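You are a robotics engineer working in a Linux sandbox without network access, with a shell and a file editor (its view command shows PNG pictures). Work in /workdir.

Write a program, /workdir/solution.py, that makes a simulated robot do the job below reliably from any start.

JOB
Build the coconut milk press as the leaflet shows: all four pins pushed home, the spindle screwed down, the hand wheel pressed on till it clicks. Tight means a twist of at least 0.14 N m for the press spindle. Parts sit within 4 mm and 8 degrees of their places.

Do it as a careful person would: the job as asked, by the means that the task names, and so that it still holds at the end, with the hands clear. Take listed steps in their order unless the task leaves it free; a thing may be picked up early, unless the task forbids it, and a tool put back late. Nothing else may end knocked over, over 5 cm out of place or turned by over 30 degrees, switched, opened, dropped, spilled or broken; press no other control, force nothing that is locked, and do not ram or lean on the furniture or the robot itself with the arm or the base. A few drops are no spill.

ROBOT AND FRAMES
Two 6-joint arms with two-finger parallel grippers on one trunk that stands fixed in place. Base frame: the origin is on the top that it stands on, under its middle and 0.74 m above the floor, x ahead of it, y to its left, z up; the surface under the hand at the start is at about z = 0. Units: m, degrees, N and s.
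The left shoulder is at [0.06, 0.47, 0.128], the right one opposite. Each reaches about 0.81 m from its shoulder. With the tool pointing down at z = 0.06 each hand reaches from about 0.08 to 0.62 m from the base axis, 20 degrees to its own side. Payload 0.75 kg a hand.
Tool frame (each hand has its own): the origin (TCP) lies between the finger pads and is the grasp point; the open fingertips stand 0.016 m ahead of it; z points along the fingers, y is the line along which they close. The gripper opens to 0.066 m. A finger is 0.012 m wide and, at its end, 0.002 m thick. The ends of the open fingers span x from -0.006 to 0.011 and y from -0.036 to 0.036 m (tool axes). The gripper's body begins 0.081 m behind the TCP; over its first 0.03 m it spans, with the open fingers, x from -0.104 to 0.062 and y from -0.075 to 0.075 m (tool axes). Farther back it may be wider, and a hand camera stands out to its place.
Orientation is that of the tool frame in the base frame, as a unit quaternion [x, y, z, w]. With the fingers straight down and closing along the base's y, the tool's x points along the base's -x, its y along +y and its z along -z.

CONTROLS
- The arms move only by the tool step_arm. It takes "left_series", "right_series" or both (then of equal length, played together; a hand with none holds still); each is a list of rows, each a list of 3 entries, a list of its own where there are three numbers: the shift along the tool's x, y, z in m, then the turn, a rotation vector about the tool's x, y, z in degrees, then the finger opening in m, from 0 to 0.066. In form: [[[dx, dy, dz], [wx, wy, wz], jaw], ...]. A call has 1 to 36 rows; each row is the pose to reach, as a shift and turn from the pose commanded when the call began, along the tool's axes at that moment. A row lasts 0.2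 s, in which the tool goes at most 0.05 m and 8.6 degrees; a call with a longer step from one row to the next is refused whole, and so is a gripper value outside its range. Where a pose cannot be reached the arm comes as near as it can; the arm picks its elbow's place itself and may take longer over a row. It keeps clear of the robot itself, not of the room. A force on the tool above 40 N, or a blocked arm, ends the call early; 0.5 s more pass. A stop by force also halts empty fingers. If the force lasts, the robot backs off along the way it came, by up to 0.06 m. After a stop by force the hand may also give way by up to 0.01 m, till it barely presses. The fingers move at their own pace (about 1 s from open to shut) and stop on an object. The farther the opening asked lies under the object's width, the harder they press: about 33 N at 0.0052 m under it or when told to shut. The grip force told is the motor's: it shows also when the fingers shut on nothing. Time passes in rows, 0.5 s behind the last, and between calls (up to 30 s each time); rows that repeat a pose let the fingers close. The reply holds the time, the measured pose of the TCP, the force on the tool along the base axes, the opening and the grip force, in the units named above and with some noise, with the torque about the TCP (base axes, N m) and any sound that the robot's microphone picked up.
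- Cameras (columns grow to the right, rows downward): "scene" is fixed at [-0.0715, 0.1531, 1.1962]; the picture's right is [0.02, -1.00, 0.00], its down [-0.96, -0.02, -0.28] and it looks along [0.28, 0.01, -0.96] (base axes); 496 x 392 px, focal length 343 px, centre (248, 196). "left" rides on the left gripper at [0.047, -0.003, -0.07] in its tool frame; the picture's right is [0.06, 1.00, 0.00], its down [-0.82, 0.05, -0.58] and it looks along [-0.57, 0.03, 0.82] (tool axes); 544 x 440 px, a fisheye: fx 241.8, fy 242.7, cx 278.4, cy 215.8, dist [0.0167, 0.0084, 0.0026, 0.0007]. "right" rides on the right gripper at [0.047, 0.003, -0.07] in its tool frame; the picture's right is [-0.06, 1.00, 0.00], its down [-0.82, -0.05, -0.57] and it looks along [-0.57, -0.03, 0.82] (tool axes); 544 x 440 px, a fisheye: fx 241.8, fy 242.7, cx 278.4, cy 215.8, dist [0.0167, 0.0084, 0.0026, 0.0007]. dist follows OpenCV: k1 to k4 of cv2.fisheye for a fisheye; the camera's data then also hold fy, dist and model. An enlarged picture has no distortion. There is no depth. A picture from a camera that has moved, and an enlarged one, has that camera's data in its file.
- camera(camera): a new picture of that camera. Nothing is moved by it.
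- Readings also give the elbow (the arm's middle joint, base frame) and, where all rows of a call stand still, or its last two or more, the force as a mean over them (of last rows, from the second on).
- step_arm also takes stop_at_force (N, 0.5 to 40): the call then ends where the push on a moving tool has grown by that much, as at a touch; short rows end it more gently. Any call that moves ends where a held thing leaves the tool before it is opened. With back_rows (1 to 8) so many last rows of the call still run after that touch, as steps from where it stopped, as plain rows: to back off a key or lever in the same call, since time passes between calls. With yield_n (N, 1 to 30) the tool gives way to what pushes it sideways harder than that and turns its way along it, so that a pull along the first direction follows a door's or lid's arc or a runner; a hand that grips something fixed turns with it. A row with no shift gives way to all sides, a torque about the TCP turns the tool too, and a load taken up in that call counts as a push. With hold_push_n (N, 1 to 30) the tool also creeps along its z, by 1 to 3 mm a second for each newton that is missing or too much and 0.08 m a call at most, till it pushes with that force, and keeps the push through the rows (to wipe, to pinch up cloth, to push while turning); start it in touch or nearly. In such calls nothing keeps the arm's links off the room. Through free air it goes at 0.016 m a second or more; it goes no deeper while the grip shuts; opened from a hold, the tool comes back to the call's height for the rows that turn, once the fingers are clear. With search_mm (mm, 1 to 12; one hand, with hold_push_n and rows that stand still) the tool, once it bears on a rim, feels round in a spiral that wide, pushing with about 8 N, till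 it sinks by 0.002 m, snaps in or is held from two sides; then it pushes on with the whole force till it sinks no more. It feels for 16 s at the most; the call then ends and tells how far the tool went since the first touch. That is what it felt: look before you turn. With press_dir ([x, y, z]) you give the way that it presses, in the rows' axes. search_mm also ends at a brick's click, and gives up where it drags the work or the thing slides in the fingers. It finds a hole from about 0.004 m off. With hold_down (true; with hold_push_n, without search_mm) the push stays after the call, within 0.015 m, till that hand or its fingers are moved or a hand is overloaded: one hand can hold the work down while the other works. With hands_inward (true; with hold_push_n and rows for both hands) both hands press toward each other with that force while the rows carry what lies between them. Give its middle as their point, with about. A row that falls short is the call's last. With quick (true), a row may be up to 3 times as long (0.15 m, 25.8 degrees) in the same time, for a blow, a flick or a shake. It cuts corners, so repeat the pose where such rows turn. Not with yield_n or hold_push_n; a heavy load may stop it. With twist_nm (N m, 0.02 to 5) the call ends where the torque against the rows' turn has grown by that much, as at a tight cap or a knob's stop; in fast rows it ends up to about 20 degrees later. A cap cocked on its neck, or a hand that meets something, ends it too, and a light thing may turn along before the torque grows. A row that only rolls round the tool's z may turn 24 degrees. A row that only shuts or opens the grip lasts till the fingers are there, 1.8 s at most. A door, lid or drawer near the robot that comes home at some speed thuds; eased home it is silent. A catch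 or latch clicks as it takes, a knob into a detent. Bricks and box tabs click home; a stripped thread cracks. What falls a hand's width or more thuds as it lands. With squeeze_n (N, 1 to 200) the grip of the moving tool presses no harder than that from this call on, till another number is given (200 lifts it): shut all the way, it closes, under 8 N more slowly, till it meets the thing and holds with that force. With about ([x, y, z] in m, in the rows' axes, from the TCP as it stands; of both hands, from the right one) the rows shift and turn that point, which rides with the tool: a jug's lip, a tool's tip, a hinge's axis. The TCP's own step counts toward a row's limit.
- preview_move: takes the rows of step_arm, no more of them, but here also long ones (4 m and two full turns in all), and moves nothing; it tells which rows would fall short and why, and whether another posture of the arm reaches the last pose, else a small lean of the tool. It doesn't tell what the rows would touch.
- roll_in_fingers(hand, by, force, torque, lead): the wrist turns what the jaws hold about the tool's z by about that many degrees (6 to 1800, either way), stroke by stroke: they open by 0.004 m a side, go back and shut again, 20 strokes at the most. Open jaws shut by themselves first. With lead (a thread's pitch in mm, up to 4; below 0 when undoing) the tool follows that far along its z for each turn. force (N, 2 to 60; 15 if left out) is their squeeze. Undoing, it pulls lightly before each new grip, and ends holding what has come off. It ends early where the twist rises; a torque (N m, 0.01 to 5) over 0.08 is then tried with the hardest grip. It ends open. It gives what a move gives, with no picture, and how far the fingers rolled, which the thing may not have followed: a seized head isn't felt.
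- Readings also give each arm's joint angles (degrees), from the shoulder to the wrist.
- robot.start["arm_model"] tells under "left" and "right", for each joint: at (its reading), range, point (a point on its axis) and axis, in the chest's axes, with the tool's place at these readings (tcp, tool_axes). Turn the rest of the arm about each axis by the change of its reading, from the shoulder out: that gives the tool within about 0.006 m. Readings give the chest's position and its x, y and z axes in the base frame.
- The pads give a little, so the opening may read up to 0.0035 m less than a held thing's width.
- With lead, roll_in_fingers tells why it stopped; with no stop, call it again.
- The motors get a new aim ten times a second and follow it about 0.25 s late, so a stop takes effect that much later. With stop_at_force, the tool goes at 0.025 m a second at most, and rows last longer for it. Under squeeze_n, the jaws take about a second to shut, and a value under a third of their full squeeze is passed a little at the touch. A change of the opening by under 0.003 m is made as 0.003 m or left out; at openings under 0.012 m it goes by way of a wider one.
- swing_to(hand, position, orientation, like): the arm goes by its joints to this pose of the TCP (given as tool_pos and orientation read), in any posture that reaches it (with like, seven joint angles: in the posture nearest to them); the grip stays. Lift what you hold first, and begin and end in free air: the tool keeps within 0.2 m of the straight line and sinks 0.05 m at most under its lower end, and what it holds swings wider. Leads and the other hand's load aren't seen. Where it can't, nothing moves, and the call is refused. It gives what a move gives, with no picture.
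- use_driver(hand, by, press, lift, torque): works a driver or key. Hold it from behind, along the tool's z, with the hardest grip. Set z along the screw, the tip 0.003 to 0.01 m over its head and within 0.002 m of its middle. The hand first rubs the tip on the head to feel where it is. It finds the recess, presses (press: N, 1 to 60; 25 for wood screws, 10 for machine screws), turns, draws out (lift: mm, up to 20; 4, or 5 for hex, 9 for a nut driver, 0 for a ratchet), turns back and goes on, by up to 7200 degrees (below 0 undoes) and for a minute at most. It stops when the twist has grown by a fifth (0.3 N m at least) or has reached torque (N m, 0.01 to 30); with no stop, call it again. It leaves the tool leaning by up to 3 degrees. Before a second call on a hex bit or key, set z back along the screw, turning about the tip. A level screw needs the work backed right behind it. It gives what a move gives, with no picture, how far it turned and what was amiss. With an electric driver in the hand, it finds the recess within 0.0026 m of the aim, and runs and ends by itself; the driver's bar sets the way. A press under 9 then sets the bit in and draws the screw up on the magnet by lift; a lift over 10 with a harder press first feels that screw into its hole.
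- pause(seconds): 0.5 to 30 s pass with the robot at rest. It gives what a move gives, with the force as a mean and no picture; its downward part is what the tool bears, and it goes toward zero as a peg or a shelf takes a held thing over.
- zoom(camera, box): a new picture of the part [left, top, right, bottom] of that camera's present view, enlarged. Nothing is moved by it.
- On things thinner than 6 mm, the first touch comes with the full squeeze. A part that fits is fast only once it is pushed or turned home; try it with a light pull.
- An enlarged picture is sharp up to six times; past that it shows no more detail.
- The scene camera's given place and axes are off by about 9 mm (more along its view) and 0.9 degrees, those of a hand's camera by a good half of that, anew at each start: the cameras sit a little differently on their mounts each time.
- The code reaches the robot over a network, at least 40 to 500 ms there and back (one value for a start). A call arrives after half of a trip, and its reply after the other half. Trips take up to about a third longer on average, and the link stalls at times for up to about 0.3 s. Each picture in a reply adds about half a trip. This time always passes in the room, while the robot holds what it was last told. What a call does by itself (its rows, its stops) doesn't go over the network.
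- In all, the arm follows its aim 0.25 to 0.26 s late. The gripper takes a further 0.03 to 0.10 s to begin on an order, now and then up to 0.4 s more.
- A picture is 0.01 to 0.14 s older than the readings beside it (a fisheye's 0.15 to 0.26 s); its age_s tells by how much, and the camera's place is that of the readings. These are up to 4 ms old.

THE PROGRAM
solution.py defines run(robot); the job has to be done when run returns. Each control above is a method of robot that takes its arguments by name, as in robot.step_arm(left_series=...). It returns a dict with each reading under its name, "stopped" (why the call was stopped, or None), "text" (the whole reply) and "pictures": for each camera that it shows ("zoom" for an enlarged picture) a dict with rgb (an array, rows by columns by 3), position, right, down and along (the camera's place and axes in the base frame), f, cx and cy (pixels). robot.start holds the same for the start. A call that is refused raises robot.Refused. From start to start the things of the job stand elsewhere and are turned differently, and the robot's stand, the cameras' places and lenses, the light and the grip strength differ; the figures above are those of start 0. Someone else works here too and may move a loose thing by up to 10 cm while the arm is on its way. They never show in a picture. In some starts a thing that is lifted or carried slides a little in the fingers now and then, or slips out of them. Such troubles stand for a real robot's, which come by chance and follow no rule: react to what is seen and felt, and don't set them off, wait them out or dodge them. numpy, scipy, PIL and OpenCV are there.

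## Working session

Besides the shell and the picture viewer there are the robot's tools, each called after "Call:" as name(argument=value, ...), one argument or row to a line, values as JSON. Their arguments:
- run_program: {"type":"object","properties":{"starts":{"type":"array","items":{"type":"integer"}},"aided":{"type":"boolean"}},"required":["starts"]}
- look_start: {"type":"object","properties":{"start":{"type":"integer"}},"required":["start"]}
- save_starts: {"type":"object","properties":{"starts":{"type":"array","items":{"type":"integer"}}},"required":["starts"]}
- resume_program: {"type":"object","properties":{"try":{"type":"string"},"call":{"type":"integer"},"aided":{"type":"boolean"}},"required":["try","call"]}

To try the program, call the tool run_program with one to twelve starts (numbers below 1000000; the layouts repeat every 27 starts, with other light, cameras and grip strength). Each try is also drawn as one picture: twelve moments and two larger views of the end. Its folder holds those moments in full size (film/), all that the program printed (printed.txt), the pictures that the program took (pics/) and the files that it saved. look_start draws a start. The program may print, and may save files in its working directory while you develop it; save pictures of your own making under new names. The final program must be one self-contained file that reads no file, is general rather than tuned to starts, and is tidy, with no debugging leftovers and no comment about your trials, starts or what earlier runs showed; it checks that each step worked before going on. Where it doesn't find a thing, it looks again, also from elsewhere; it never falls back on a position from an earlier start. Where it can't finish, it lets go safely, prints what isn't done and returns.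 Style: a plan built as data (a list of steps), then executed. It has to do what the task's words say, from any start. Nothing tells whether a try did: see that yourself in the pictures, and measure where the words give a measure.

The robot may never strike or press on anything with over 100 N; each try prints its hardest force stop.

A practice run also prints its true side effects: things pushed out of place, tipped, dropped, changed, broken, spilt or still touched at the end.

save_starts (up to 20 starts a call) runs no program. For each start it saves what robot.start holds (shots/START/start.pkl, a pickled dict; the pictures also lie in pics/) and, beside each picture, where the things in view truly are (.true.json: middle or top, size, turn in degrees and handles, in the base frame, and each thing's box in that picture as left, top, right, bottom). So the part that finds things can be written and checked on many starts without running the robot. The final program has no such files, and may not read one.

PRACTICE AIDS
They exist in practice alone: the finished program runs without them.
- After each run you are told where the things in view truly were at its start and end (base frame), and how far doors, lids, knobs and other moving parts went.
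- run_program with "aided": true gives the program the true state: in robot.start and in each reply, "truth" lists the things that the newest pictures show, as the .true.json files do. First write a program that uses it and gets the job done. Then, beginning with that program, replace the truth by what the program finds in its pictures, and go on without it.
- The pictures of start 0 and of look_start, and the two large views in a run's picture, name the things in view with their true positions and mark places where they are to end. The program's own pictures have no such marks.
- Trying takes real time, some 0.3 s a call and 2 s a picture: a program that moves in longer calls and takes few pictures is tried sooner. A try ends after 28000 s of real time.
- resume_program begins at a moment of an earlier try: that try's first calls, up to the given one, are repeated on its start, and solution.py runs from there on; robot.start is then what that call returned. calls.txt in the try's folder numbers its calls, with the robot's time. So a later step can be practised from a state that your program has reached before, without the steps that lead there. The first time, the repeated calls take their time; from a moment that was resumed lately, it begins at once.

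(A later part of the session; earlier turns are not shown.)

```bash
cd /workdir; cat src/d_vision.py src/e_arm.py
```

```text
# ---------------------------------------------------------------- matching shapes to pictures

OPPONENT = np.array([[0.45, 0.45, 0.45], [0.95, -0.95, 0], [0.45, 0.45, -0.9]], np.float32)
DICE = np.random.default_rng(0)


class View:
    """An undistorted picture, with the arms' readings at its time."""

    def __init__(self, rgb, focal, centre, camera):
        self.rgb, self.focal, self.centre, self.camera = rgb, focal, np.asarray(centre, float), camera
        self.readings, self.widths = {}, {}
        self.size, self.half = np.array(rgb.shape[1::-1]), None
        smooth = cv2.GaussianBlur(rgb.astype(np.float32), (0, 0), 0.8)
        self.image = smooth @ OPPONENT.T

    def halved(self):
        if self.half is None:
            rgb = cv2.resize(self.rgb[:self.size[1] // 2 * 2, :self.size[0] // 2 * 2], None, fx=0.5, fy=0.5,
                             interpolation=cv2.INTER_AREA)
            self.half = View(rgb, self.focal / 2, (self.centre - 0.5) / 2, self.camera)
        return self.half

    def grain(self):
        """A slope of colour that plain surfaces rarely show in this picture."""
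        step = np.linalg.norm(self.image[::5, 2::3] - self.image[::5, :-2:3], axis=2) / 2
        return float(np.clip(4 * np.percentile(step, 40), 1.2, 4))

    def project(self, points):
        return points[..., :2] / np.maximum(points[..., 2:], 1e-3) * self.focal + self.centre

    def rays(self, pixels):
        return unit(np.c_[(pixels - self.centre) / self.focal, np.ones(len(pixels))])

    def holds(self, pixels, border=3):
        return ((pixels > border) & (pixels < self.size - 1 - border)).all(-1)

    def slopes(self, pixels, normals, reach):
        """The colour's slope across each edge, from -reach to reach pixels off it."""
        steps = np.arange(-reach - 1, reach + 2, dtype=np.float32)
        total = 0
        for side in (-2.0, -0.7, 0.7, 2.0):
            line = (pixels + side * normals[:, ::-1] * (-1, 1))[:, None] + normals[:, None] * steps[:, None]
            total = total + cv2.remap(self.image, line.astype(np.float32), None, cv2.INTER_LINEAR,
                                      borderMode=cv2.BORDER_REPLICATE)
        return (total[:, 2:] - total[:, :-2]) / 8


class Outline:
    """The edges of a shape that a camera should see, with the change of colour across each."""

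    def __init__(self, view, camera, shape, pose, others, spacing=4.0, hidden=ROBOT):
        self.view, self.seen = view, inv(camera) @ pose
        points, tangents = shape.edges(inv(self.seen)[:3, 3])
        local = carry(self.seen, points)
        pixels = view.project(local)
        way = view.project(local + 1e-5 * tangents @ self.seen[:3, :3].T) - pixels
        scale = view.focal / np.maximum(local[:, 2], 1e-3)
        keep = (local[:, 2] > 0.02) & view.holds(pixels) & (np.linalg.norm(way, axis=1) > 2e-6 * scale)
        i = np.flatnonzero(keep)
        eye, bodies = camera[:3, 3], [(shape, pose)] + list(others)
        depth = render(eye, unit(local[i]) @ camera[:3, :3].T, bodies, -0.25 * MM)[0]
        i = i[depth > np.linalg.norm(local[i], axis=1) - 0.2 * MM]
        slant = np.round(np.arctan2(way[i, 1], way[i, 0]) % np.pi * 4 / np.pi) % 4
        cells = np.c_[np.floor(pixels[i] / spacing), slant] @ (1, 4096, 4096 ** 2)
        i = i[np.unique(cells, return_index=True)[1]]
        normals = unit(way[i])[:, ::-1] * (-1, 1)
        off = normals * np.maximum(1.5, 0.5 * MM * scale[i])[:, None]
        rays = view.rays(np.vstack([pixels[i] - off, pixels[i] + off])) @ camera[:3, :3].T
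        depth, material, colour, light = render(eye, rays, bodies)
        covered = (material >= hidden) & (depth < np.tile(np.linalg.norm(local[i], axis=1), 2) + 3 * MM)
        material, colour, light = material.reshape(2, -1), colour.reshape(2, -1, 3), light.reshape(2, -1)
        keep = ~covered.reshape(2, -1).any(0) & (material != TABLE).any(0)
        self.points, self.pixels, self.normals = points[i][keep], pixels[i][keep], normals[keep]
        self.scale, self.material = scale[i][keep], material[:, keep]
        change = (colour[1] - colour[0])[keep] @ OPPONENT.T
        contrast = np.linalg.norm(change, axis=1)
        plain = (material[0] == material[1])[keep] & (light.min(0) > 0.7)[keep]
        self.trust = np.where(contrast > 22, np.where(plain, 0.35, 1.0), 0.0)
        self.change = unit(np.nan_to_num(change))
        self.weight = np.where(contrast > 22, np.where(plain, 0.7, 1.0), np.where(np.isnan(contrast), 0.6, 0.25))

    def jacobian(self):
        """Pixels across each edge for a small twist of the shape."""
        local = carry(self.seen, self.points)
        pull = np.c_[self.normals, -(self.normals * local[:, :2]).sum(1) / local[:, 2]] * self.scale[:, None]
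        pull = pull @ self.seen[:3, :3]
        return np.c_[pull, np.cross(self.points, pull)]

    def candidates(self, reach, most=5):
        """Offsets and merits of the picture's edges that could be each of these."""
        slope = self.view.slopes(self.pixels, self.normals, reach + 1)
        size = np.linalg.norm(slope, axis=2)
        agree = (slope * self.change[:, None]).sum(2) / (size + 1e-6)
        plain = self.view.grain()
        merit = size ** 2 / (size ** 2 + plain ** 2) * np.clip(0.85 + self.trust[:, None] * (1.1 * agree - 0.65), 0.05, 1)
        before, middle, after = size[:, :-2], size[:, 1:-1], size[:, 2:]
        merit = np.where((middle >= before) & (middle > after) & (middle > 0.5 * plain), merit[:, 1:-1], 0)
        offset = np.arange(-reach, reach + 1) + np.clip(0.5 * (before - after) / (before - 2 * middle + after - 1e-9), -1, 1)
        best = np.argsort(-merit, axis=1)[:, :most]
        return np.take_along_axis(offset, best, 1), np.take_along_axis(merit, best, 1)


class Evidence:
    """What a picture says about small moves z of an outline, in units of the prior's deviation."""

    def __init__(self, outline, root, reach, least=0.2 * MM):
        self.jacobian = outline.jacobian() @ root
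        self.offset, self.merit = outline.candidates(reach, 3 + reach // 5)
        self.weight = outline.weight
        self.width = np.maximum(0.7, least * outline.scale)

    def nearest(self, z, blur):
        miss = self.offset[None] - (z @ self.jacobian.T)[..., None]
        fit = self.merit * np.exp(-0.5 * (miss / (blur * self.width[:, None])) ** 2)
        best = fit.argmax(2)[..., None]
        return np.take_along_axis(miss, best, 2)[..., 0], np.take_along_axis(fit, best, 2)[..., 0]

    def quality(self, z, blur=1.0):
        return self.nearest(z, blur)[1] @ self.weight / self.weight.sum()

    def guesses(self, count):
        """Moves that each explain a few edges drawn at random."""
        rows = np.arange(count)
        z, cov = np.zeros((count, 6)), np.tile(np.eye(6), (count, 1, 1))
        odds = self.weight * self.merit[:, 0] + 1e-6
        for _ in range(9):
            drawn = DICE.choice(len(odds), (count, 5), p=odds / odds.sum())
            spread = np.einsum('hki,hij,hkj->hk', self.jacobian[drawn], cov, self.jacobian[drawn])
            pick = spread.argmax(1)
            i = drawn[rows, pick]
            variance = spread[rows, pick] + (1.5 * self.width[i]) ** 2
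            miss = self.offset[i] - (z * self.jacobian[i]).sum(1, keepdims=True)
            chance = self.merit[i] * np.exp(-0.25 * miss ** 2 / variance[:, None])
            k = (chance * DICE.exponential(size=chance.shape) ** 2).argmax(1)
            gain = np.einsum('hij,hj->hi', cov, self.jacobian[i]) / variance[:, None]
            gain *= chance[rows, k, None] > 0.03
            z += gain * miss[rows, k, None]
            cov -= gain[:, :, None] * gain[:, None] * variance[:, None, None]
        return z

    def polish(self, z, home, blurs):
        """Reweighted least squares from each move; also the information at the end."""
        for blur in blurs:
            miss, fit = self.nearest(z, blur)
            weight = fit * self.weight / (blur * self.width) ** 2 * 0.5
            information = np.einsum('hn,ni,nj->hij', weight, self.jacobian, self.jacobian, optimize=True)
            z = z + np.linalg.solve(information + np.eye(6), ((weight * miss) @ self.jacobian + home - z)[..., None])[..., 0]
        return z, information


class Match:
    def __init__(self, pose, information=np.zeros((6, 6)), quality=0.0, weight=0.0, surprise=0.0):
        self.pose, self.information = pose, information
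        self.quality, self.weight, self.surprise = quality, weight, surprise


def match(view, camera, shape, pose, cov, others=(), hidden=FINGER):
    """The pose near `pose` (covariance `cov`) at which the shape's edges fit the picture best."""
    root = np.linalg.cholesky(cov + 1e-14 * np.eye(6))
    whiten = np.linalg.inv(root)
    outline = Outline(view, camera, shape, pose, others, 5.0, hidden)
    if outline.weight.sum() < 12:
        return Match(pose)
    spread = np.percentile(np.linalg.norm(outline.jacobian() @ root, axis=1), 90)
    levels = [view]
    while spread > 14 and len(outline.pixels) > 110 and len(levels) < 4:
        levels.insert(0, levels[0].halved())
        outline, spread = Outline(levels[0], camera, shape, pose, others, 4.0, hidden), spread / 2
    evidence = Evidence(outline, root, int(np.clip(3 * spread + 2, 4, 45)))
    worth = 0.25 * min(outline.weight.sum(), 400)
    blur = float(np.clip(spread / 6, 1.3, 2.5))
    z = np.vstack([np.zeros(6), evidence.guesses(int(np.clip(40 * spread, 60, 400)))])
    z = z[np.argsort((z * z).sum(1) / 2 - worth * evidence.quality(z, 1.5 * blur))[:24]]
    z = evidence.polish(z, 0, (2 * blur, 1.5 * blur, blur, blur))[0]
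    cost = (z * z).sum(1) / 2 - worth * evidence.quality(z, blur)
    starts = []
    for k in np.argsort(cost):
        distinct = all(np.percentile(np.abs(evidence.jacobian @ (z[k] - s)), 85) > 2.5 for s in starts)
        if distinct and len(starts) < 3 and cost[k] < cost.min() + 0.12 * worth:
            starts.append(z[k])
    results = [Match(pose)]
    for start in starts:
        found = pose @ twist(root @ start)
        for level, reach in [(level, 6) for level in levels] + [(view, 3)]:
            blurs = (3, 2.5, 2, 1.5, 1.2) if reach > 3 else (1.5, 1.2, 1, 1)
            outline = Outline(level, camera, shape, found, others, 4.0, hidden)
            if outline.weight.sum() < 12:
                break
            evidence = Evidence(outline, root, reach)
            step, information = evidence.polish(np.zeros((1, 6)), whiten @ untwist(inv(found) @ pose), blurs)
            found = found @ twist(root @ step[0])
        else:
            results.append(Match(found, whiten.T @ information[0] @ whiten, float(evidence.quality(step)[0]),
                                 float(outline.weight.sum()), norm(whiten @ untwist(inv(pose) @ found))))
    return max(results, key=lambda m: worth * m.quality - m.surprise ** 2 / 2)


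# ---------------------------------------------------------------- the arms' joints (degrees)

SIDE = {'left': -1.0, 'right': 1.0}
OTHER = {'left': 'right', 'right': 'left'}
LINKS = np.array([(0, 0, 0), (0, 0, 0), (0.05955, 0, 0.3), (0, 0, 0.3), (0, 0, 0), (0, 0, 0), (0, 0, 0.1998)])
ROLLS = np.array([True, False, False, True, False, True])
LOWEST, HIGHEST = np.array([-150, -85, 22, -165, 10, -168]), np.array([150, 66, 160, 165, 121, 168])
MASSES = np.array([0, 0.79, 0.32, 0.41, 0.115, 0.85])
CENTRES = np.array([(0, 0, 0), (0, 0, 0.2), (0, 0, 0.106), (0, 0, -0.05), (0, 0, 0.047), (0.01, 0, 0.11)])


def shoulder(hand):
    return np.array([0.06, -0.47 * SIDE[hand], 0.128])


def hinge(roll, degrees):
    """Rotations about z (a roll) or y, for any number of angles."""
    cos, sin = np.cos(np.radians(degrees)), np.sin(np.radians(degrees))
    i, j = (0, 1) if roll else (2, 0)
    result = np.tile(np.eye(4), np.shape(degrees) + (1, 1))
    result[..., i, i], result[..., j, j], result[..., j, i], result[..., i, j] = cos, cos, sin, -sin
    return result


def chain(hand, q):
    """The frames of the six links and of the tool, for any number of postures."""
    frames = [frame(None, shoulder(hand))]
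    for k, roll in enumerate(ROLLS):
        link = hinge(roll, q[..., k] * (SIDE[hand] if roll else 1))
        link[..., :3, 3] = LINKS[k]
        frames.append(frames[-1] @ link)
    return np.stack(frames[1:] + [frames[-1] @ frame(None, LINKS[6])], -3)


def tool_at(hand, q):
    return chain(hand, q)[..., 6, :, :]


def posture(hand, tool):
    """The elbow-up postures that reach the tool poses; NaN where there is none."""
    side, upper, fore = SIDE[hand], norm(LINKS[2]), norm(LINKS[3])
    wrist = tool[..., :3, 3] - LINKS[6, 2] * tool[..., :3, 2] - shoulder(hand)
    reach = np.linalg.norm(wrist, axis=-1)
    waist = np.degrees(np.arctan2(wrist[..., 1], wrist[..., 0]))
    with np.errstate(invalid='ignore'):
        lean = np.arccos(wrist[..., 2] / reach)
        first = np.degrees(lean - np.arccos((upper ** 2 + reach ** 2 - fore ** 2) / (2 * upper * reach))
                           - np.arctan2(LINKS[2, 0], LINKS[2, 2]))
        second = np.degrees(lean + np.arccos((fore ** 2 + reach ** 2 - upper ** 2) / (2 * fore * reach)))
    w = np.swapaxes(hinge(True, waist) @ hinge(False, second), -1, -2)[..., :3, :3] @ tool[..., :3, :3]
    rest = np.degrees([side * np.arctan2(w[..., 1, 2], w[..., 0, 2]), np.arccos(np.clip(w[..., 2, 2], -1, 1)),
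                       side * np.arctan2(w[..., 2, 1], -w[..., 2, 0])])
    return np.stack([side * waist, first, second - first, *rest], -1)


def leeway(q):
    """How many degrees the postures stay inside the joints' useful range."""
    return np.nan_to_num(np.minimum(q - LOWEST, HIGHEST - q).min(-1), nan=-99.0)


def joint_axes(hand, frames):
    return np.where(ROLLS[:, None], SIDE[hand] * frames[:6, :3, 2], frames[:6, :3, 1])


def levers(hand, q):
    """The tool's shift and turn in the base frame for a radian of each joint."""
    frames = chain(hand, q)
    axes = joint_axes(hand, frames)
    return np.c_[np.cross(axes, frames[6, :3, 3] - frames[:6, :3, 3]), axes].T


def weight_torque(hand, q):
    frames = chain(hand, q)
    centres = np.einsum('kij,kj->ki', frames[:6, :3, :3], CENTRES) + frames[:6, :3, 3]
    beyond = np.triu(np.ones((6, 6))) * MASSES
    moment = beyond @ centres - beyond.sum(1, keepdims=True) * frames[:6, :3, 3]
    return (np.cross(moment, -9.81 * EZ) * joint_axes(hand, frames)).sum(1)


def read_tool(reply, hand):
    return frame(Rotation.from_quat(reply[hand + '_orientation']).as_matrix(), reply[hand + '_tool_pos'])


def read_joints(reply, hand):
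    """The joint readings, refined by the finer reading of the tool's place."""
    q, tool = np.delete(np.array(reply[hand + '_joint angles'], float), 2), read_tool(reply, hand)
    now = tool_at(hand, q)
    trust = np.r_[np.full(3, 1 / (0.06 * MM)), np.full(3, 1 / np.radians(0.05))]
    miss = np.r_[tool[:3, 3] - now[:3, 3], rotvec(tool[:3, :3] @ now[:3, :3].T)] * trust
    slope = np.radians(levers(hand, q)) * trust[:, None]
    return q + np.linalg.solve(slope.T @ slope + np.eye(6) / 0.05 ** 2, slope.T @ miss)


def read_camera(picture):
    u, _, v = np.linalg.svd(np.array([picture['right'], picture['down'], picture['along']], float).T)
    return frame(u @ v, picture['position'])


# ---------------------------------------------------------------- what is believed, and how surely

JOINT_DOUBT = np.array([1.4, 0.7, 0.7, 3.2, 2.0, 2.8])
GIVE, GIVE_DOUBT = np.array([0, 0, -0.07, 0.15, 0.1, 0]), np.array([0.01, 0.04, 0.06, 0.2, 0.2, 0.1])
MOUNT_DOUBT, SLACK = doubt(np.array([5, 4, 3]), 0.4), doubt(0.4, 0.1)


class Belief:
    """A Kalman filter over the arms' errors and over frames that hang from one another."""

    def __init__(self):
        self.value, self.parent, self.index, self.cov = {}, {}, {}, np.zeros((0, 0))
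        self.readings, self.wrists = {}, {}

    def put(self, name, value, cov, parent=None):
        if name not in self.index:
            self.index[name] = slice(len(self.cov), len(self.cov) + 6)
            self.cov = np.pad(self.cov, (0, 6))
        part = self.index[name]
        self.value[name], self.parent[name] = value, parent
        self.cov[part], self.cov[:, part] = 0, 0
        self.cov[part, part] = cov

    def doubt_arm(self, hand):
        """Starts afresh on an arm's errors, from the best values so far."""
        self.put((hand, 'offset'), self.value.get((hand, 'offset'), np.zeros(6)), np.diag(JOINT_DOUBT ** 2))
        self.put((hand, 'give'), GIVE.copy(), np.diag(GIVE_DOUBT ** 2))
        link = adjoint(frame(None, shoulder(hand)))
        self.put((hand, 'mount'), np.eye(4), link @ MOUNT_DOUBT @ link.T)
        self.put(hand, np.eye(4), SLACK)
        self.wrists.pop(hand, None)

    def read(self, hand, q):
        """Takes in new readings; what the arm's model leaves over fades as the arm moves on."""
        kept = np.exp(-norm(q - self.readings.get(hand, q)) / 35)
        part = self.index[hand]
        self.cov[part] *= kept
        self.cov[:, part] *= kept
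        self.cov[part, part] += (1 - kept ** 2) * SLACK
        self.value[hand], self.readings[hand] = twist(untwist(self.value[hand]) * kept), q
        self.wrists.pop(hand, None)

    def error(self, hand, q):
        return self.value[hand, 'offset'] + self.value[hand, 'give'] * weight_torque(hand, q)

    def wrist(self, hand):
        """The arm's true joints, the tool pose that they give and its slopes."""
        if hand not in self.wrists:
            q = self.readings[hand] + self.error(hand, self.readings[hand])
            tool = tool_at(hand, q)
            slope = adjoint(frame(tool[:3, :3].T)) @ np.radians(levers(hand, q))
            self.wrists[hand] = q, tool, slope, weight_torque(hand, q)
        return self.wrists[hand]

    def pose(self, name):
        if name is None:
            return np.eye(4)
        if name in SIDE:
            return self.value[name, 'mount'] @ self.wrist(name)[1] @ self.value[name]
        return self.pose(self.parent[name]) @ self.value[name]

    def jacobian(self, name):
        result = np.zeros((6, len(self.cov)))
        if name in SIDE:
            tool, slope, torque = self.wrist(name)[1:]
            result[:, self.index[name, 'mount']] = adjoint(inv(tool))
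            result[:, self.index[name, 'offset']], result[:, self.index[name, 'give']] = slope, slope * torque
        elif name is not None:
            result = adjoint(inv(self.value[name])) @ self.jacobian(self.parent[name])
        if name is not None:
            result[:, self.index[name]] += np.eye(6)
        return result

    def between(self, name, other):
        """How the twist of one frame, seen from another, follows the state."""
        return self.jacobian(name) - adjoint(inv(self.pose(name)) @ self.pose(other)) @ self.jacobian(other)

    def spread(self, name, other=None):
        link = self.between(name, other)
        return link @ self.cov @ link.T

    def hang(self, name, parent):
        """From now on the frame moves with another parent."""
        link, part = self.between(name, parent), self.index[name]
        self.value[name], self.parent[name] = inv(self.pose(parent)) @ self.pose(name), parent
        row = link @ self.cov
        self.cov[part], self.cov[:, part] = row, row.T
        self.cov[part, part] = row @ link.T

    def loosen(self, name, cov):
        self.cov[self.index[name], self.index[name]] += cov

    def take(self, name, camera, found, noise):
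        """Takes in a match of the frame, made with the prior spread(name, camera) + noise."""
        link = self.between(name, camera)
        before = link @ self.cov @ link.T + noise
        gain = np.linalg.solve(before, link @ self.cov).T
        step = gain @ untwist(inv(self.pose(name)) @ found.pose)
        self.cov = self.cov - gain @ (before - np.linalg.inv(np.linalg.inv(before) + found.information)) @ gain.T
        self.cov = (self.cov + self.cov.T) / 2
        for key, part in self.index.items():
            value = self.value[key]
            self.value[key] = value + step[part] if value.ndim == 1 else value @ twist(step[part])
        self.wrists.clear()
```

```bash
cd /workdir; cat src/f_plan.py src/g_motion.py src/h_kinds.py
```

```text
# ---------------------------------------------------------------- keeping clear of things

FAR = 0.06
FINGER_BALLS = np.array([(-3.7, 1.3, 15, 2.3), (6.5, 1.3, 15, 2.3), (-3, 3.5, 7, 3.5), (7, 3.5, 7, 3.5),
                         (-6, 6, -3, 5), (8, 6, -3, 5), (-10, 11, -18, 8), (10, 11, -18, 8), (-16, 15, -40, 12),
                         (16, 15, -40, 12), (-8, 16, -62, 13), (8, 16, -62, 13)]) * MM
PALM_BALLS = np.array([(x, y, -85, 15) for x in (-8, 8) for y in (-63, -38, -13, 13, 38, 63)]
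                      + [(x, y, z, 18) for x, z in ((-82, -120), (-101, -111)) for y in (-10, 10)]
                      + [(50, 0, -82, 13), (30, 0, -86, 9), (-24, 0, -110, 25), (-5, 0, -112, 24), (-57, 0, -123, 15),
                         (0, 0, -155, 42), (0, 0, -198, 38)]) * MM
LINK_BALLS = {1: [(0, 0, 0.17), (0, 0, 0.24), (0.03, 0, 0.3)], 2: [(0, 0, z) for z in (0, 0.06, 0.12, 0.18, 0.24)]}


def hand_balls(width):
    """Balls (x, y, z, radius) in the tool frame that fill the hand."""
    return np.vstack([PALM_BALLS] + [(FINGER_BALLS + (0, width / 2, 0, 0)) * (1, side, 1, 1) for side in (-1, 1)])


def carry_all(poses, points):
    return points @ np.swapaxes(poses[..., :3, :3], -1, -2) + poses[..., None, :3, 3]


class Obstacles:
    """The bench, things of known shape on it, and unknown clutter."""

    def __init__(self, bodies, clutter=None, floor=0.0, mount=np.eye(4)):
        self.bodies, self.clutter, self.floor, self.mount = bodies, clutter, floor, mount

    def distance(self, points):
        result = np.minimum(points[:, 2] - self.floor, 2 * FAR)
        if self.clutter is not None:
            result = np.minimum(result, self.clutter.distance(points))
        x, y, z = np.ascontiguousarray(points.T)
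        for shape, pose in self.bodies:
            corners = carry(pose, shape.corners)
            low, high = corners.min(0) - FAR, corners.max(0) + FAR
            i = np.flatnonzero((x > low[0]) & (x < high[0]) & (y > low[1]) & (y < high[1]) & (z < high[2]))
            if len(i):
                result[i] = np.minimum(result[i], shape.distance(carry(inv(pose), points[i])))
        return result

    def room(self, poses, balls):
        """The free room round balls that ride with each pose."""
        points = carry_all(poses, balls[:, :3])
        return (self.distance(points.reshape(-1, 3)).reshape(points.shape[:-1]) - balls[:, 3]).min(-1)

    def arm_room(self, hand, q, balls):
        frames = self.mount @ chain(hand, q)
        links = [self.room(frames[:, k], np.c_[spots, np.full(len(spots), 0.045)]) for k, spots in LINK_BALLS.items()]
        return np.min(links + [self.room(frames[:, 6], balls)], axis=0)


def joint_length(hand, a, b):
    """A rough measure of how far the arm's parts travel between postures, in metres."""
    return np.linalg.norm((a - b) * np.radians([0.45, 0.45, 0.4, 0.22, 0.25, 0.1]), axis=-1)


def find_way(hand, start, goal, obstacles, balls, margin=0.022):
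    """Postures from start to goal between which straight joint moves keep clear; None if there are none."""
    ends = np.array([start, goal])
    places, rooms = tool_at(hand, ends)[:, :3, 3], obstacles.arm_room(hand, ends, balls)

    def clear(q):
        away = np.linalg.norm(tool_at(hand, q)[:, None, :3, 3] - places, axis=2)
        return obstacles.arm_room(hand, q, balls) >= np.minimum((rooms + 0.12 * away).min(1) - 2 * MM, margin)

    def free(a, b):
        return clear(np.linspace(a, b, int(joint_length(hand, a, b) / 0.012) + 3)).all()

    if free(start, goal):
        return ends
    for count, spread in ((60, 1.0), (200, 2.0), (500, 3.5)):
        part = DICE.choice([0, 1, 0, 1, 0.25, 0.5, 0.75], count)[:, None]
        tools = tool_at(hand, start + (goal - start) * part + DICE.normal(size=(count, 6)) * spread * (4, 0, 0, 6, 8, 10))
        inward = (shoulder(hand) - tools[:, :3, 3]) * (1, 1, 0) * DICE.uniform(-0.05, 0.25 * spread, (count, 1)).clip(None, 0.6)
        tools[:, :3, 3] += inward + EZ * DICE.uniform(0, 0.25, (count, 1))
        nodes = posture(hand, tools)
        nodes = nodes[leeway(nodes) > 0]
        nodes = np.vstack([ends, nodes[clear(nodes)]]) if len(nodes) else ends
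        lengths = joint_length(hand, nodes[:, None], nodes) + 0.08
        lengths[0, 1] = lengths[1, 0] = np.inf
        checked = set()
        for _ in range(count + 60):
            before = dijkstra(lengths, indices=1, return_predecessors=True)[1]
            if before[0] < 0:
                break
            way = [0]
            while way[-1] != 1:
                way.append(before[way[-1]])
            for i, j in zip(way, way[1:]):
                if (i, j) not in checked and not free(nodes[i], nodes[j]):
                    lengths[i, j] = lengths[j, i] = np.inf
                    break
                checked |= {(i, j), (j, i)}
            else:
                return nodes[way]
    return None


def awkwardness(hand, tools, obstacles, balls, least=1.5 * MM):
    """What speaks against each tool pose; infinite where it is out of reach or too close to something."""
    shape, tools = tools.shape[:-2], tools.reshape(-1, 4, 4)
    q = posture(hand, inv(obstacles.mount) @ tools)
    spare = leeway(q)
    cost = np.full(len(q), np.inf)
    i = np.flatnonzero((spare > 0) & (tools[:, 2, 2] < 0.1))
    if len(i):
        room = obstacles.arm_room(hand, q[i], balls)
        tilt = np.degrees(np.arccos(np.clip(-tools[i, 2, 2], -1, 1)))
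        cost[i] = np.where(room < least, np.inf, (tilt / 45) ** 2 + 0.5 * (q[i, 3] / 120) ** 2 + 0.3 * (q[i, 5] / 150) ** 2
                           + 2 * np.exp(-spare[i] / 7) + 2 * np.exp(-np.maximum(room, 0) / 0.007)
                           + 5 * np.exp((22 - q[i, 2]) / 16) + 5 * tools[i, 2, 1] ** 2)
    return cost.reshape(shape)


# ---------------------------------------------------------------- moving an arm

OPEN = 0.066
SAG = np.array([0, 0.18, 0.095, 0.53, 0.1, 0])
DRAG, DRAG_LOAD = np.array([0.11, 0.4, 0.4, 0.11, 0.2, 0.17]), np.array([0, 0.085, 0, 0, 0, 0])
SOFTNESS = np.array([0.33, 0.21, 0.13, 0.67, 0.37, 0.7])


class Trouble(Exception):
    """A step didn't go as planned."""


class Link:
    """Calls the robot and hands each reply's readings to the belief."""

    def __init__(self, robot, belief):
        self.robot, self.belief = robot, belief
        self.note(robot.start)

    def note(self, reply):
        self.reply = reply
        for hand in SIDE:
            self.belief.read(hand, read_joints(reply, hand))
        return reply

    def call(self, name, **arguments):
        return self.note(getattr(self.robot, name)(**arguments))


class Arm:
    """Moves an arm's true joints and tool, making up for its sag and friction."""

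    def __init__(self, link, hand):
        self.link, self.belief, self.hand = link, link.belief, hand
        self.jaw, self.load = OPEN, np.zeros(6)
        self.learnt, self.way = np.zeros((2, 6)), np.zeros(6)
        self.aim, self.sure = tool_at(hand, self.order(self.q, self.way)), False

    @property
    def q(self):
        return self.belief.wrist(self.hand)[0]

    @property
    def pose(self):
        return self.belief.pose(self.hand)

    @property
    def width(self):
        return self.link.reply[self.hand + '_width']

    def order(self, q, way, wrench=0.0):
        """The joint aim that holds the true joints at q, coming this way and pushing with this wrench."""
        weight = weight_torque(self.hand, q)
        lag = way * (DRAG + DRAG_LOAD * np.abs(weight)) + ((1 - way) * self.learnt[0] + (1 + way) * self.learnt[1]) / 2
        push = SOFTNESS * (levers(self.hand, q).T @ (self.load + wrench))
        return q - self.belief.error(self.hand, q) - SAG * weight + lag + push

    def solve(self, pose):
        return posture(self.hand, inv(self.belief.value[self.hand, 'mount']) @ pose @ inv(self.belief.value[self.hand]))

    def send(self, orders, **options):
        """Plays joint aims as rows, with more rows where a step is too long."""
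        poses = [self.aim]
        for pose in tool_at(self.hand, np.array(orders)):
            start, (metres, degrees) = poses[-1], gap(poses[-1], pose)
            count = int(max(metres / 0.048, degrees / 8.3)) + 1
            poses += [blend(start, pose, (k + 1) / count) for k in range(count)]
        for first in range(1, len(poses), 36):
            steps = [untwist(inv(self.aim) @ pose) for pose in poses[first:first + 36]]
            rows = [[step[:3].tolist(), np.degrees(step[3:]).tolist(), float(self.jaw)] for step in steps]
            self.play(rows, **options)
            self.aim = poses[first + len(rows) - 1]

    def play(self, rows, **options):
        reply = self.link.call('step_arm', **{self.hand + '_series': rows}, **options)
        if reply['stopped']:
            self.aim, self.sure = read_tool(reply, self.hand), False
            raise Trouble('the %s arm was stopped: %s' % (self.hand, reply['stopped']))

    def swing(self, q):
        """Goes to a posture by the joints, after which the aim is known exactly."""
        aim = tool_at(self.hand, self.order(q, np.zeros(6)))
        self.link.call('swing_to', hand=self.hand, position=aim[:3, 3].tolist(),
                       orientation=Rotation.from_matrix(aim[:3, :3]).as_quat().tolist(), like=np.insert(q, 2, 0).tolist())
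        self.aim, self.sure = aim, True

    def follow(self, path, wrench=0.0):
        """Runs through postures, a row each, and eases the joints at the end so that they don't creep on."""
        path = np.vstack([self.q, path])
        orders = []
        for before, q in zip(path, path[1:]):
            self.way = np.tanh((q - before) / 0.03)
            orders.append(self.order(q, self.way, wrench))
        self.send(orders + orders[-1:] * 2 + [self.order(path[-1], 0.3 * self.way, wrench)])

    def travel(self, way):
        """Straight joint moves from one posture to the next, each eased in and out."""
        path = []
        for start, end in zip(way, way[1:]):
            count = int(max(joint_length(self.hand, start, end) / 0.026, np.abs(end - start).max() / 5.5)) + 2
            path += [start + (end - start) * (1 - np.cos(np.pi * (k + 1) / count)) / 2 for k in range(count)]
        self.follow(np.array(path))

    def line(self, pose, pace=0.015, wrench=0.0):
        """A straight move that slows down toward its end; `pace` is the metres of a row."""
        start, (metres, degrees) = self.pose, gap(self.pose, pose)
        count = int(max(metres / pace, degrees / 5)) + 1
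        parts = np.sin(np.arange(1, count + 1) / count * np.pi / 2)
        path = self.solve(np.array([blend(start, pose, part) for part in parts]))
        if leeway(path).min() < -5:
            raise Trouble('the %s arm cannot reach that far' % self.hand)
        self.follow(path, wrench)

    def stir(self, pose, way, radius, force):
        """Presses along `way` while the tool goes once round a small circle about the pose."""
        u = unit(np.cross(way, (0.3, 0.9, 0.2)))
        rounds = [radius * (u * np.cos(a) + np.cross(way, u) * np.sin(a)) for a in np.radians(np.arange(0, 400, 36))]
        self.follow(self.solve(np.array([frame(None, off) @ pose for off in rounds + [np.zeros(3)]])), np.r_[way * force, 0, 0, 0])

    def nudge(self, pose, point, wrench=0.0):
        """One correcting move, by as few joints as will bring the point (tool frame) to its place."""
        now, q = self.pose, self.q
        slope = np.radians(adjoint(frame(None, -now[:3, :3] @ point)) @ levers(self.hand, q))
        weights = np.r_[1, 1, 0.6, 0.05, 0.05, 0.05] / MM
        miss = np.r_[carry(pose, point) - carry(now, point), rotvec(pose[:3, :3] @ now[:3, :3].T)] * weights
        slope = slope * weights[:, None]
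        steps = SUBSETS * np.linalg.solve(SUBSETS[:, :, None] * (slope.T @ slope) * SUBSETS[:, None] + 0.05 * np.eye(6),
                                          (SUBSETS * (slope.T @ miss))[..., None])[..., 0]
        noise = SUBSETS @ ((slope ** 2).sum(0) * 0.05 ** 2)
        step = steps[(((steps @ slope.T - miss) ** 2).sum(1) + noise).argmin()]
        way = np.sign(step)
        self.send([self.order(q + step, way, wrench)] * 3 + [self.order(q + step, 0.3 * way, wrench)])
        return way, q + step - self.q

    def learn(self, way, short):
        for side, moved in enumerate((way < -0.5, way > 0.5)):
            self.learnt[side] += moved * np.clip(0.6 * short, -0.4, 0.4)

    def settle(self, pose, point=np.zeros(3), tolerance=0.5 * MM, tries=10):
        """Corrects the tool in free air till a point that rides with it lies at its place."""
        for k in range(tries):
            miss = (carry(pose, point) - carry(self.pose, point)) * (1, 1, 0.5)
            if norm(miss) < tolerance * (1 + 0.1 * k) and gap(pose, self.pose)[1] < 1.0 + 0.1 * k:
                return k
            self.learn(*self.nudge(pose, point))
        return tries

    def grip(self, jaw, **options):
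        self.jaw = jaw
        self.play([[[0, 0, 0], [0, 0, 0], float(jaw)]] * 3, **options)

    def relax(self):
        """Lets the joints rest where they are, pressing on nothing."""
        self.send([self.order(self.q, np.zeros(6))] * 2)


SUBSETS = (np.arange(64)[:, None] >> np.arange(6) & 1).astype(float)


# ---------------------------------------------------------------- looking

def fisheye(lens, xy):
    radius = np.linalg.norm(xy, axis=-1, keepdims=True) + 1e-9
    theta = np.arctan(radius)
    bent = theta * (1 + sum(k * theta ** (2 * i + 2) for i, k in enumerate(lens['dist'])))
    return xy * bent / radius * (lens['f'], lens['fy']) + (lens['cx'], lens['cy'])


class Eyes:
    """Takes enlarged pictures of chosen places."""

    def __init__(self, link):
        self.link, self.belief = link, link.belief
        self.lenses = link.robot.start['pictures']
        self.given = {hand: inv(read_tool(link.reply, hand)) @ read_camera(self.lenses[hand]) for hand in SIDE}
        self.given['scene'] = read_camera(self.lenses['scene'])
        for camera in self.given:
            self.doubt_camera(camera)

    def doubt_camera(self, camera):
        name = camera, 'camera'
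        cov = doubt(np.array([4, 4, 8]), 0.6) if camera in SIDE else doubt(np.array([9, 9, 18]), 1.0)
        self.belief.put(name, self.belief.value.get(name, self.given[camera]), cov, camera if camera in SIDE else None)

    def pose(self, camera):
        return self.belief.pose((camera, 'camera'))

    def zoom(self, camera, box):
        height, width = self.lenses[camera]['rgb'].shape[:2]
        box = np.clip(np.round(box), 0, (width, height) * 2).astype(int)
        if min(box[2:] - box[:2]) < 12:
            return None
        picture = self.link.robot.zoom(camera=camera, box=box.tolist())['pictures']['zoom']
        if camera in SIDE:
            self.belief.read(camera, posture(camera, read_camera(picture) @ inv(self.given[camera])))
        view = View(picture['rgb'], picture['f'], (picture['cx'] - 0.5, picture['cy'] - 0.5), camera)
        view.readings = dict(self.belief.readings)
        view.widths = {hand: self.link.reply[hand + '_width'] for hand in SIDE}
        return view

    def look(self, camera, points, margin):
        """A picture that holds the points (base frame) with a margin in metres, as far as the camera sees them."""
        local = carry(inv(self.pose(camera)), points)
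        depth = np.maximum(local[:, 2:], 0.02)
        xy, lens = local[:, :2] / depth, self.lenses[camera]
        low, high = np.clip([(xy - margin / depth).min(0), (xy + margin / depth).max(0)], -1.5, 1.5)
        if camera not in SIDE:
            half = max((high - low) / (2.53, 2)) * np.array([1.265, 1])
            corners = ((low + high) / 2 + [-half, half]) * lens['f'] + (lens['cx'], lens['cy'])
            return self.zoom(camera, corners.ravel())
        half = max(max(high - low) / 2, 0.17)
        corners = fisheye(lens, (low + high) / 2 + half * np.array([(-1, -1), (1, -1), (1, 1), (-1, 1)]))
        return self.zoom(camera, [corners[[0, 3], 0].max(), corners[:2, 1].max(), corners[1:3, 0].min(), corners[2:, 1].min()])


# ---------------------------------------------------------------- how each part lies and is held

DOWN = np.diag([-1.0, 1, -1, 1])
PAD = np.array([0, 0, 9]) * MM
ALL_ROUND = np.array([turn(EZ, yaw) for yaw in range(0, 360, 15)])
HALF_ROUND = ALL_ROUND[::12]
SLIGHT = (0, 10, 20, 30, 40, 50)


def pinches(y, z, tilts, turns, shy=0.0):
    """Tool poses whose pads close along y on a point of a part, tilted from its -z about y, for each turn."""
    tilts = sorted({sign * tilt for tilt in tilts for sign in (-1, 1)})
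    return np.array([spin @ shift(0, y * MM, z * MM) @ turn(EY, tilt) @ DOWN @ flip @ frame(None, -PAD - shy * MM * EZ)
                     for spin in turns for tilt in tilts for flip in HALF_ROUND])


def lying(shape, rotation):
    """The shape's pose on the bench, turned like this, with its middle over the origin."""
    x, y, _ = carry(rotation, shape.middle)
    return shift(-x, -y, -carry(rotation, shape.corners)[:, 2].min()) @ rotation


class Kind:
    """A sort of part: the turns that leave it the same, its resting poses and its grasps (mm between the pads)."""

    def __init__(self, name, shape, turns, rests, grasps=None, width=0.0, spare=0.0, least=0.32):
        self.name, self.shape, self.turns, self.grasps, self.least = name, shape, turns, grasps, least
        self.rests = [lying(shape, rest) for rest in rests]
        self.width, self.jaw = width * MM, min((width + 2 * spare) * MM, OPEN)
        self.round = len(turns) == len(ALL_ROUND)
        self.skin = np.pad(shape.skin(), ((0, 0), (0, 1)))
        if self.round:
            flat = grasps.reshape(len(grasps), -1) * np.tile([1, 1, 1, 30], 4)
            self.turned = [cKDTree(flat).query((spin @ grasps).reshape(flat.shape) * np.tile([1, 1, 1, 30], 4))[1] for spin in turns]

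    def levelling(self, pose):
        """The turn about its axis that brings a round part's y level, if it lies."""
        if self.round and abs(pose[2, 2]) < 0.9:
            return turn(EZ, heading(-pose[2, :2]))
        return np.eye(4)

    def nearest(self, goal, pose):
        """That one of the goal's like poses to which the part has to turn least."""
        if self.round:
            return frame(swing(pose[:3, 2], goal[:3, 2]) @ pose[:3, :3], goal[:3, 3])
        return min(goal @ self.turns, key=lambda like: gap(like, pose)[1])


STANDING, ON_SIDE = np.eye(4), turn(EY, 90)
END_FOR_END = np.concatenate([HALF_ROUND, HALF_ROUND @ shift(z=172 * MM) @ turn(EX, 180)])
KINDS = {kind.name: kind for kind in (
    Kind('cup', CUP, ALL_ROUND, [STANDING], pinches(0, 23, SLIGHT, ALL_ROUND[:12]), 52.5, 7),
    Kind('pan', PAN, ALL_ROUND[:1], [STANDING],
         pinches(50.45, 19, SLIGHT, np.delete(ALL_ROUND, range(4, 9), 0)), 3.1, 7),
    Kind('disc', DISC, ALL_ROUND, [STANDING], pinches(0, 23.5, SLIGHT, ALL_ROUND[:12]), 13, 9),
    Kind('sleeve', SLEEVE, ALL_ROUND, [STANDING], pinches(38, 50, SLIGHT, ALL_ROUND), 3, 7),
    Kind('plunger', PLUNGER, ALL_ROUND, [STANDING], pinches(0, 56, SLIGHT, ALL_ROUND[:12]), 28, 8),
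    Kind('upright', UPRIGHT, END_FOR_END, [STANDING, ON_SIDE, turn(EX, 90)],
         pinches(0, 120, SLIGHT + (60, 70), np.concatenate([END_FOR_END[::2], END_FOR_END[::2] @ turn(EZ, 90)])), 28, 10),
    Kind('beam', BEAM, HALF_ROUND, [STANDING], pinches(0, 18, SLIGHT[:4], [turn(EZ, 90)]), 50, 8),
    Kind('pin', PIN, ALL_ROUND, [turn(EY, 95.2)], pinches(0, 9, range(90, 146, 5), ALL_ROUND[:12], 3), 18, 4.5),
    Kind('spindle', SPINDLE, ALL_ROUND, [turn(EY, 80.6)], pinches(0, 64, range(0, 81, 10), ALL_ROUND[:12]), 29.6, 8, 0.25),
    Kind('wheel', WHEEL, ALL_ROUND[::3], [STANDING], pinches(0, 27, SLIGHT[:3], ALL_ROUND[:12:3]), 56, 5),
    Kind('base', BASE, ALL_ROUND[:1], [STANDING]),
    Kind('holder', HOLDER, ALL_ROUND[:1], [STANDING]),
    Kind('rest', REST, ALL_ROUND[:1], [STANDING]))}
```

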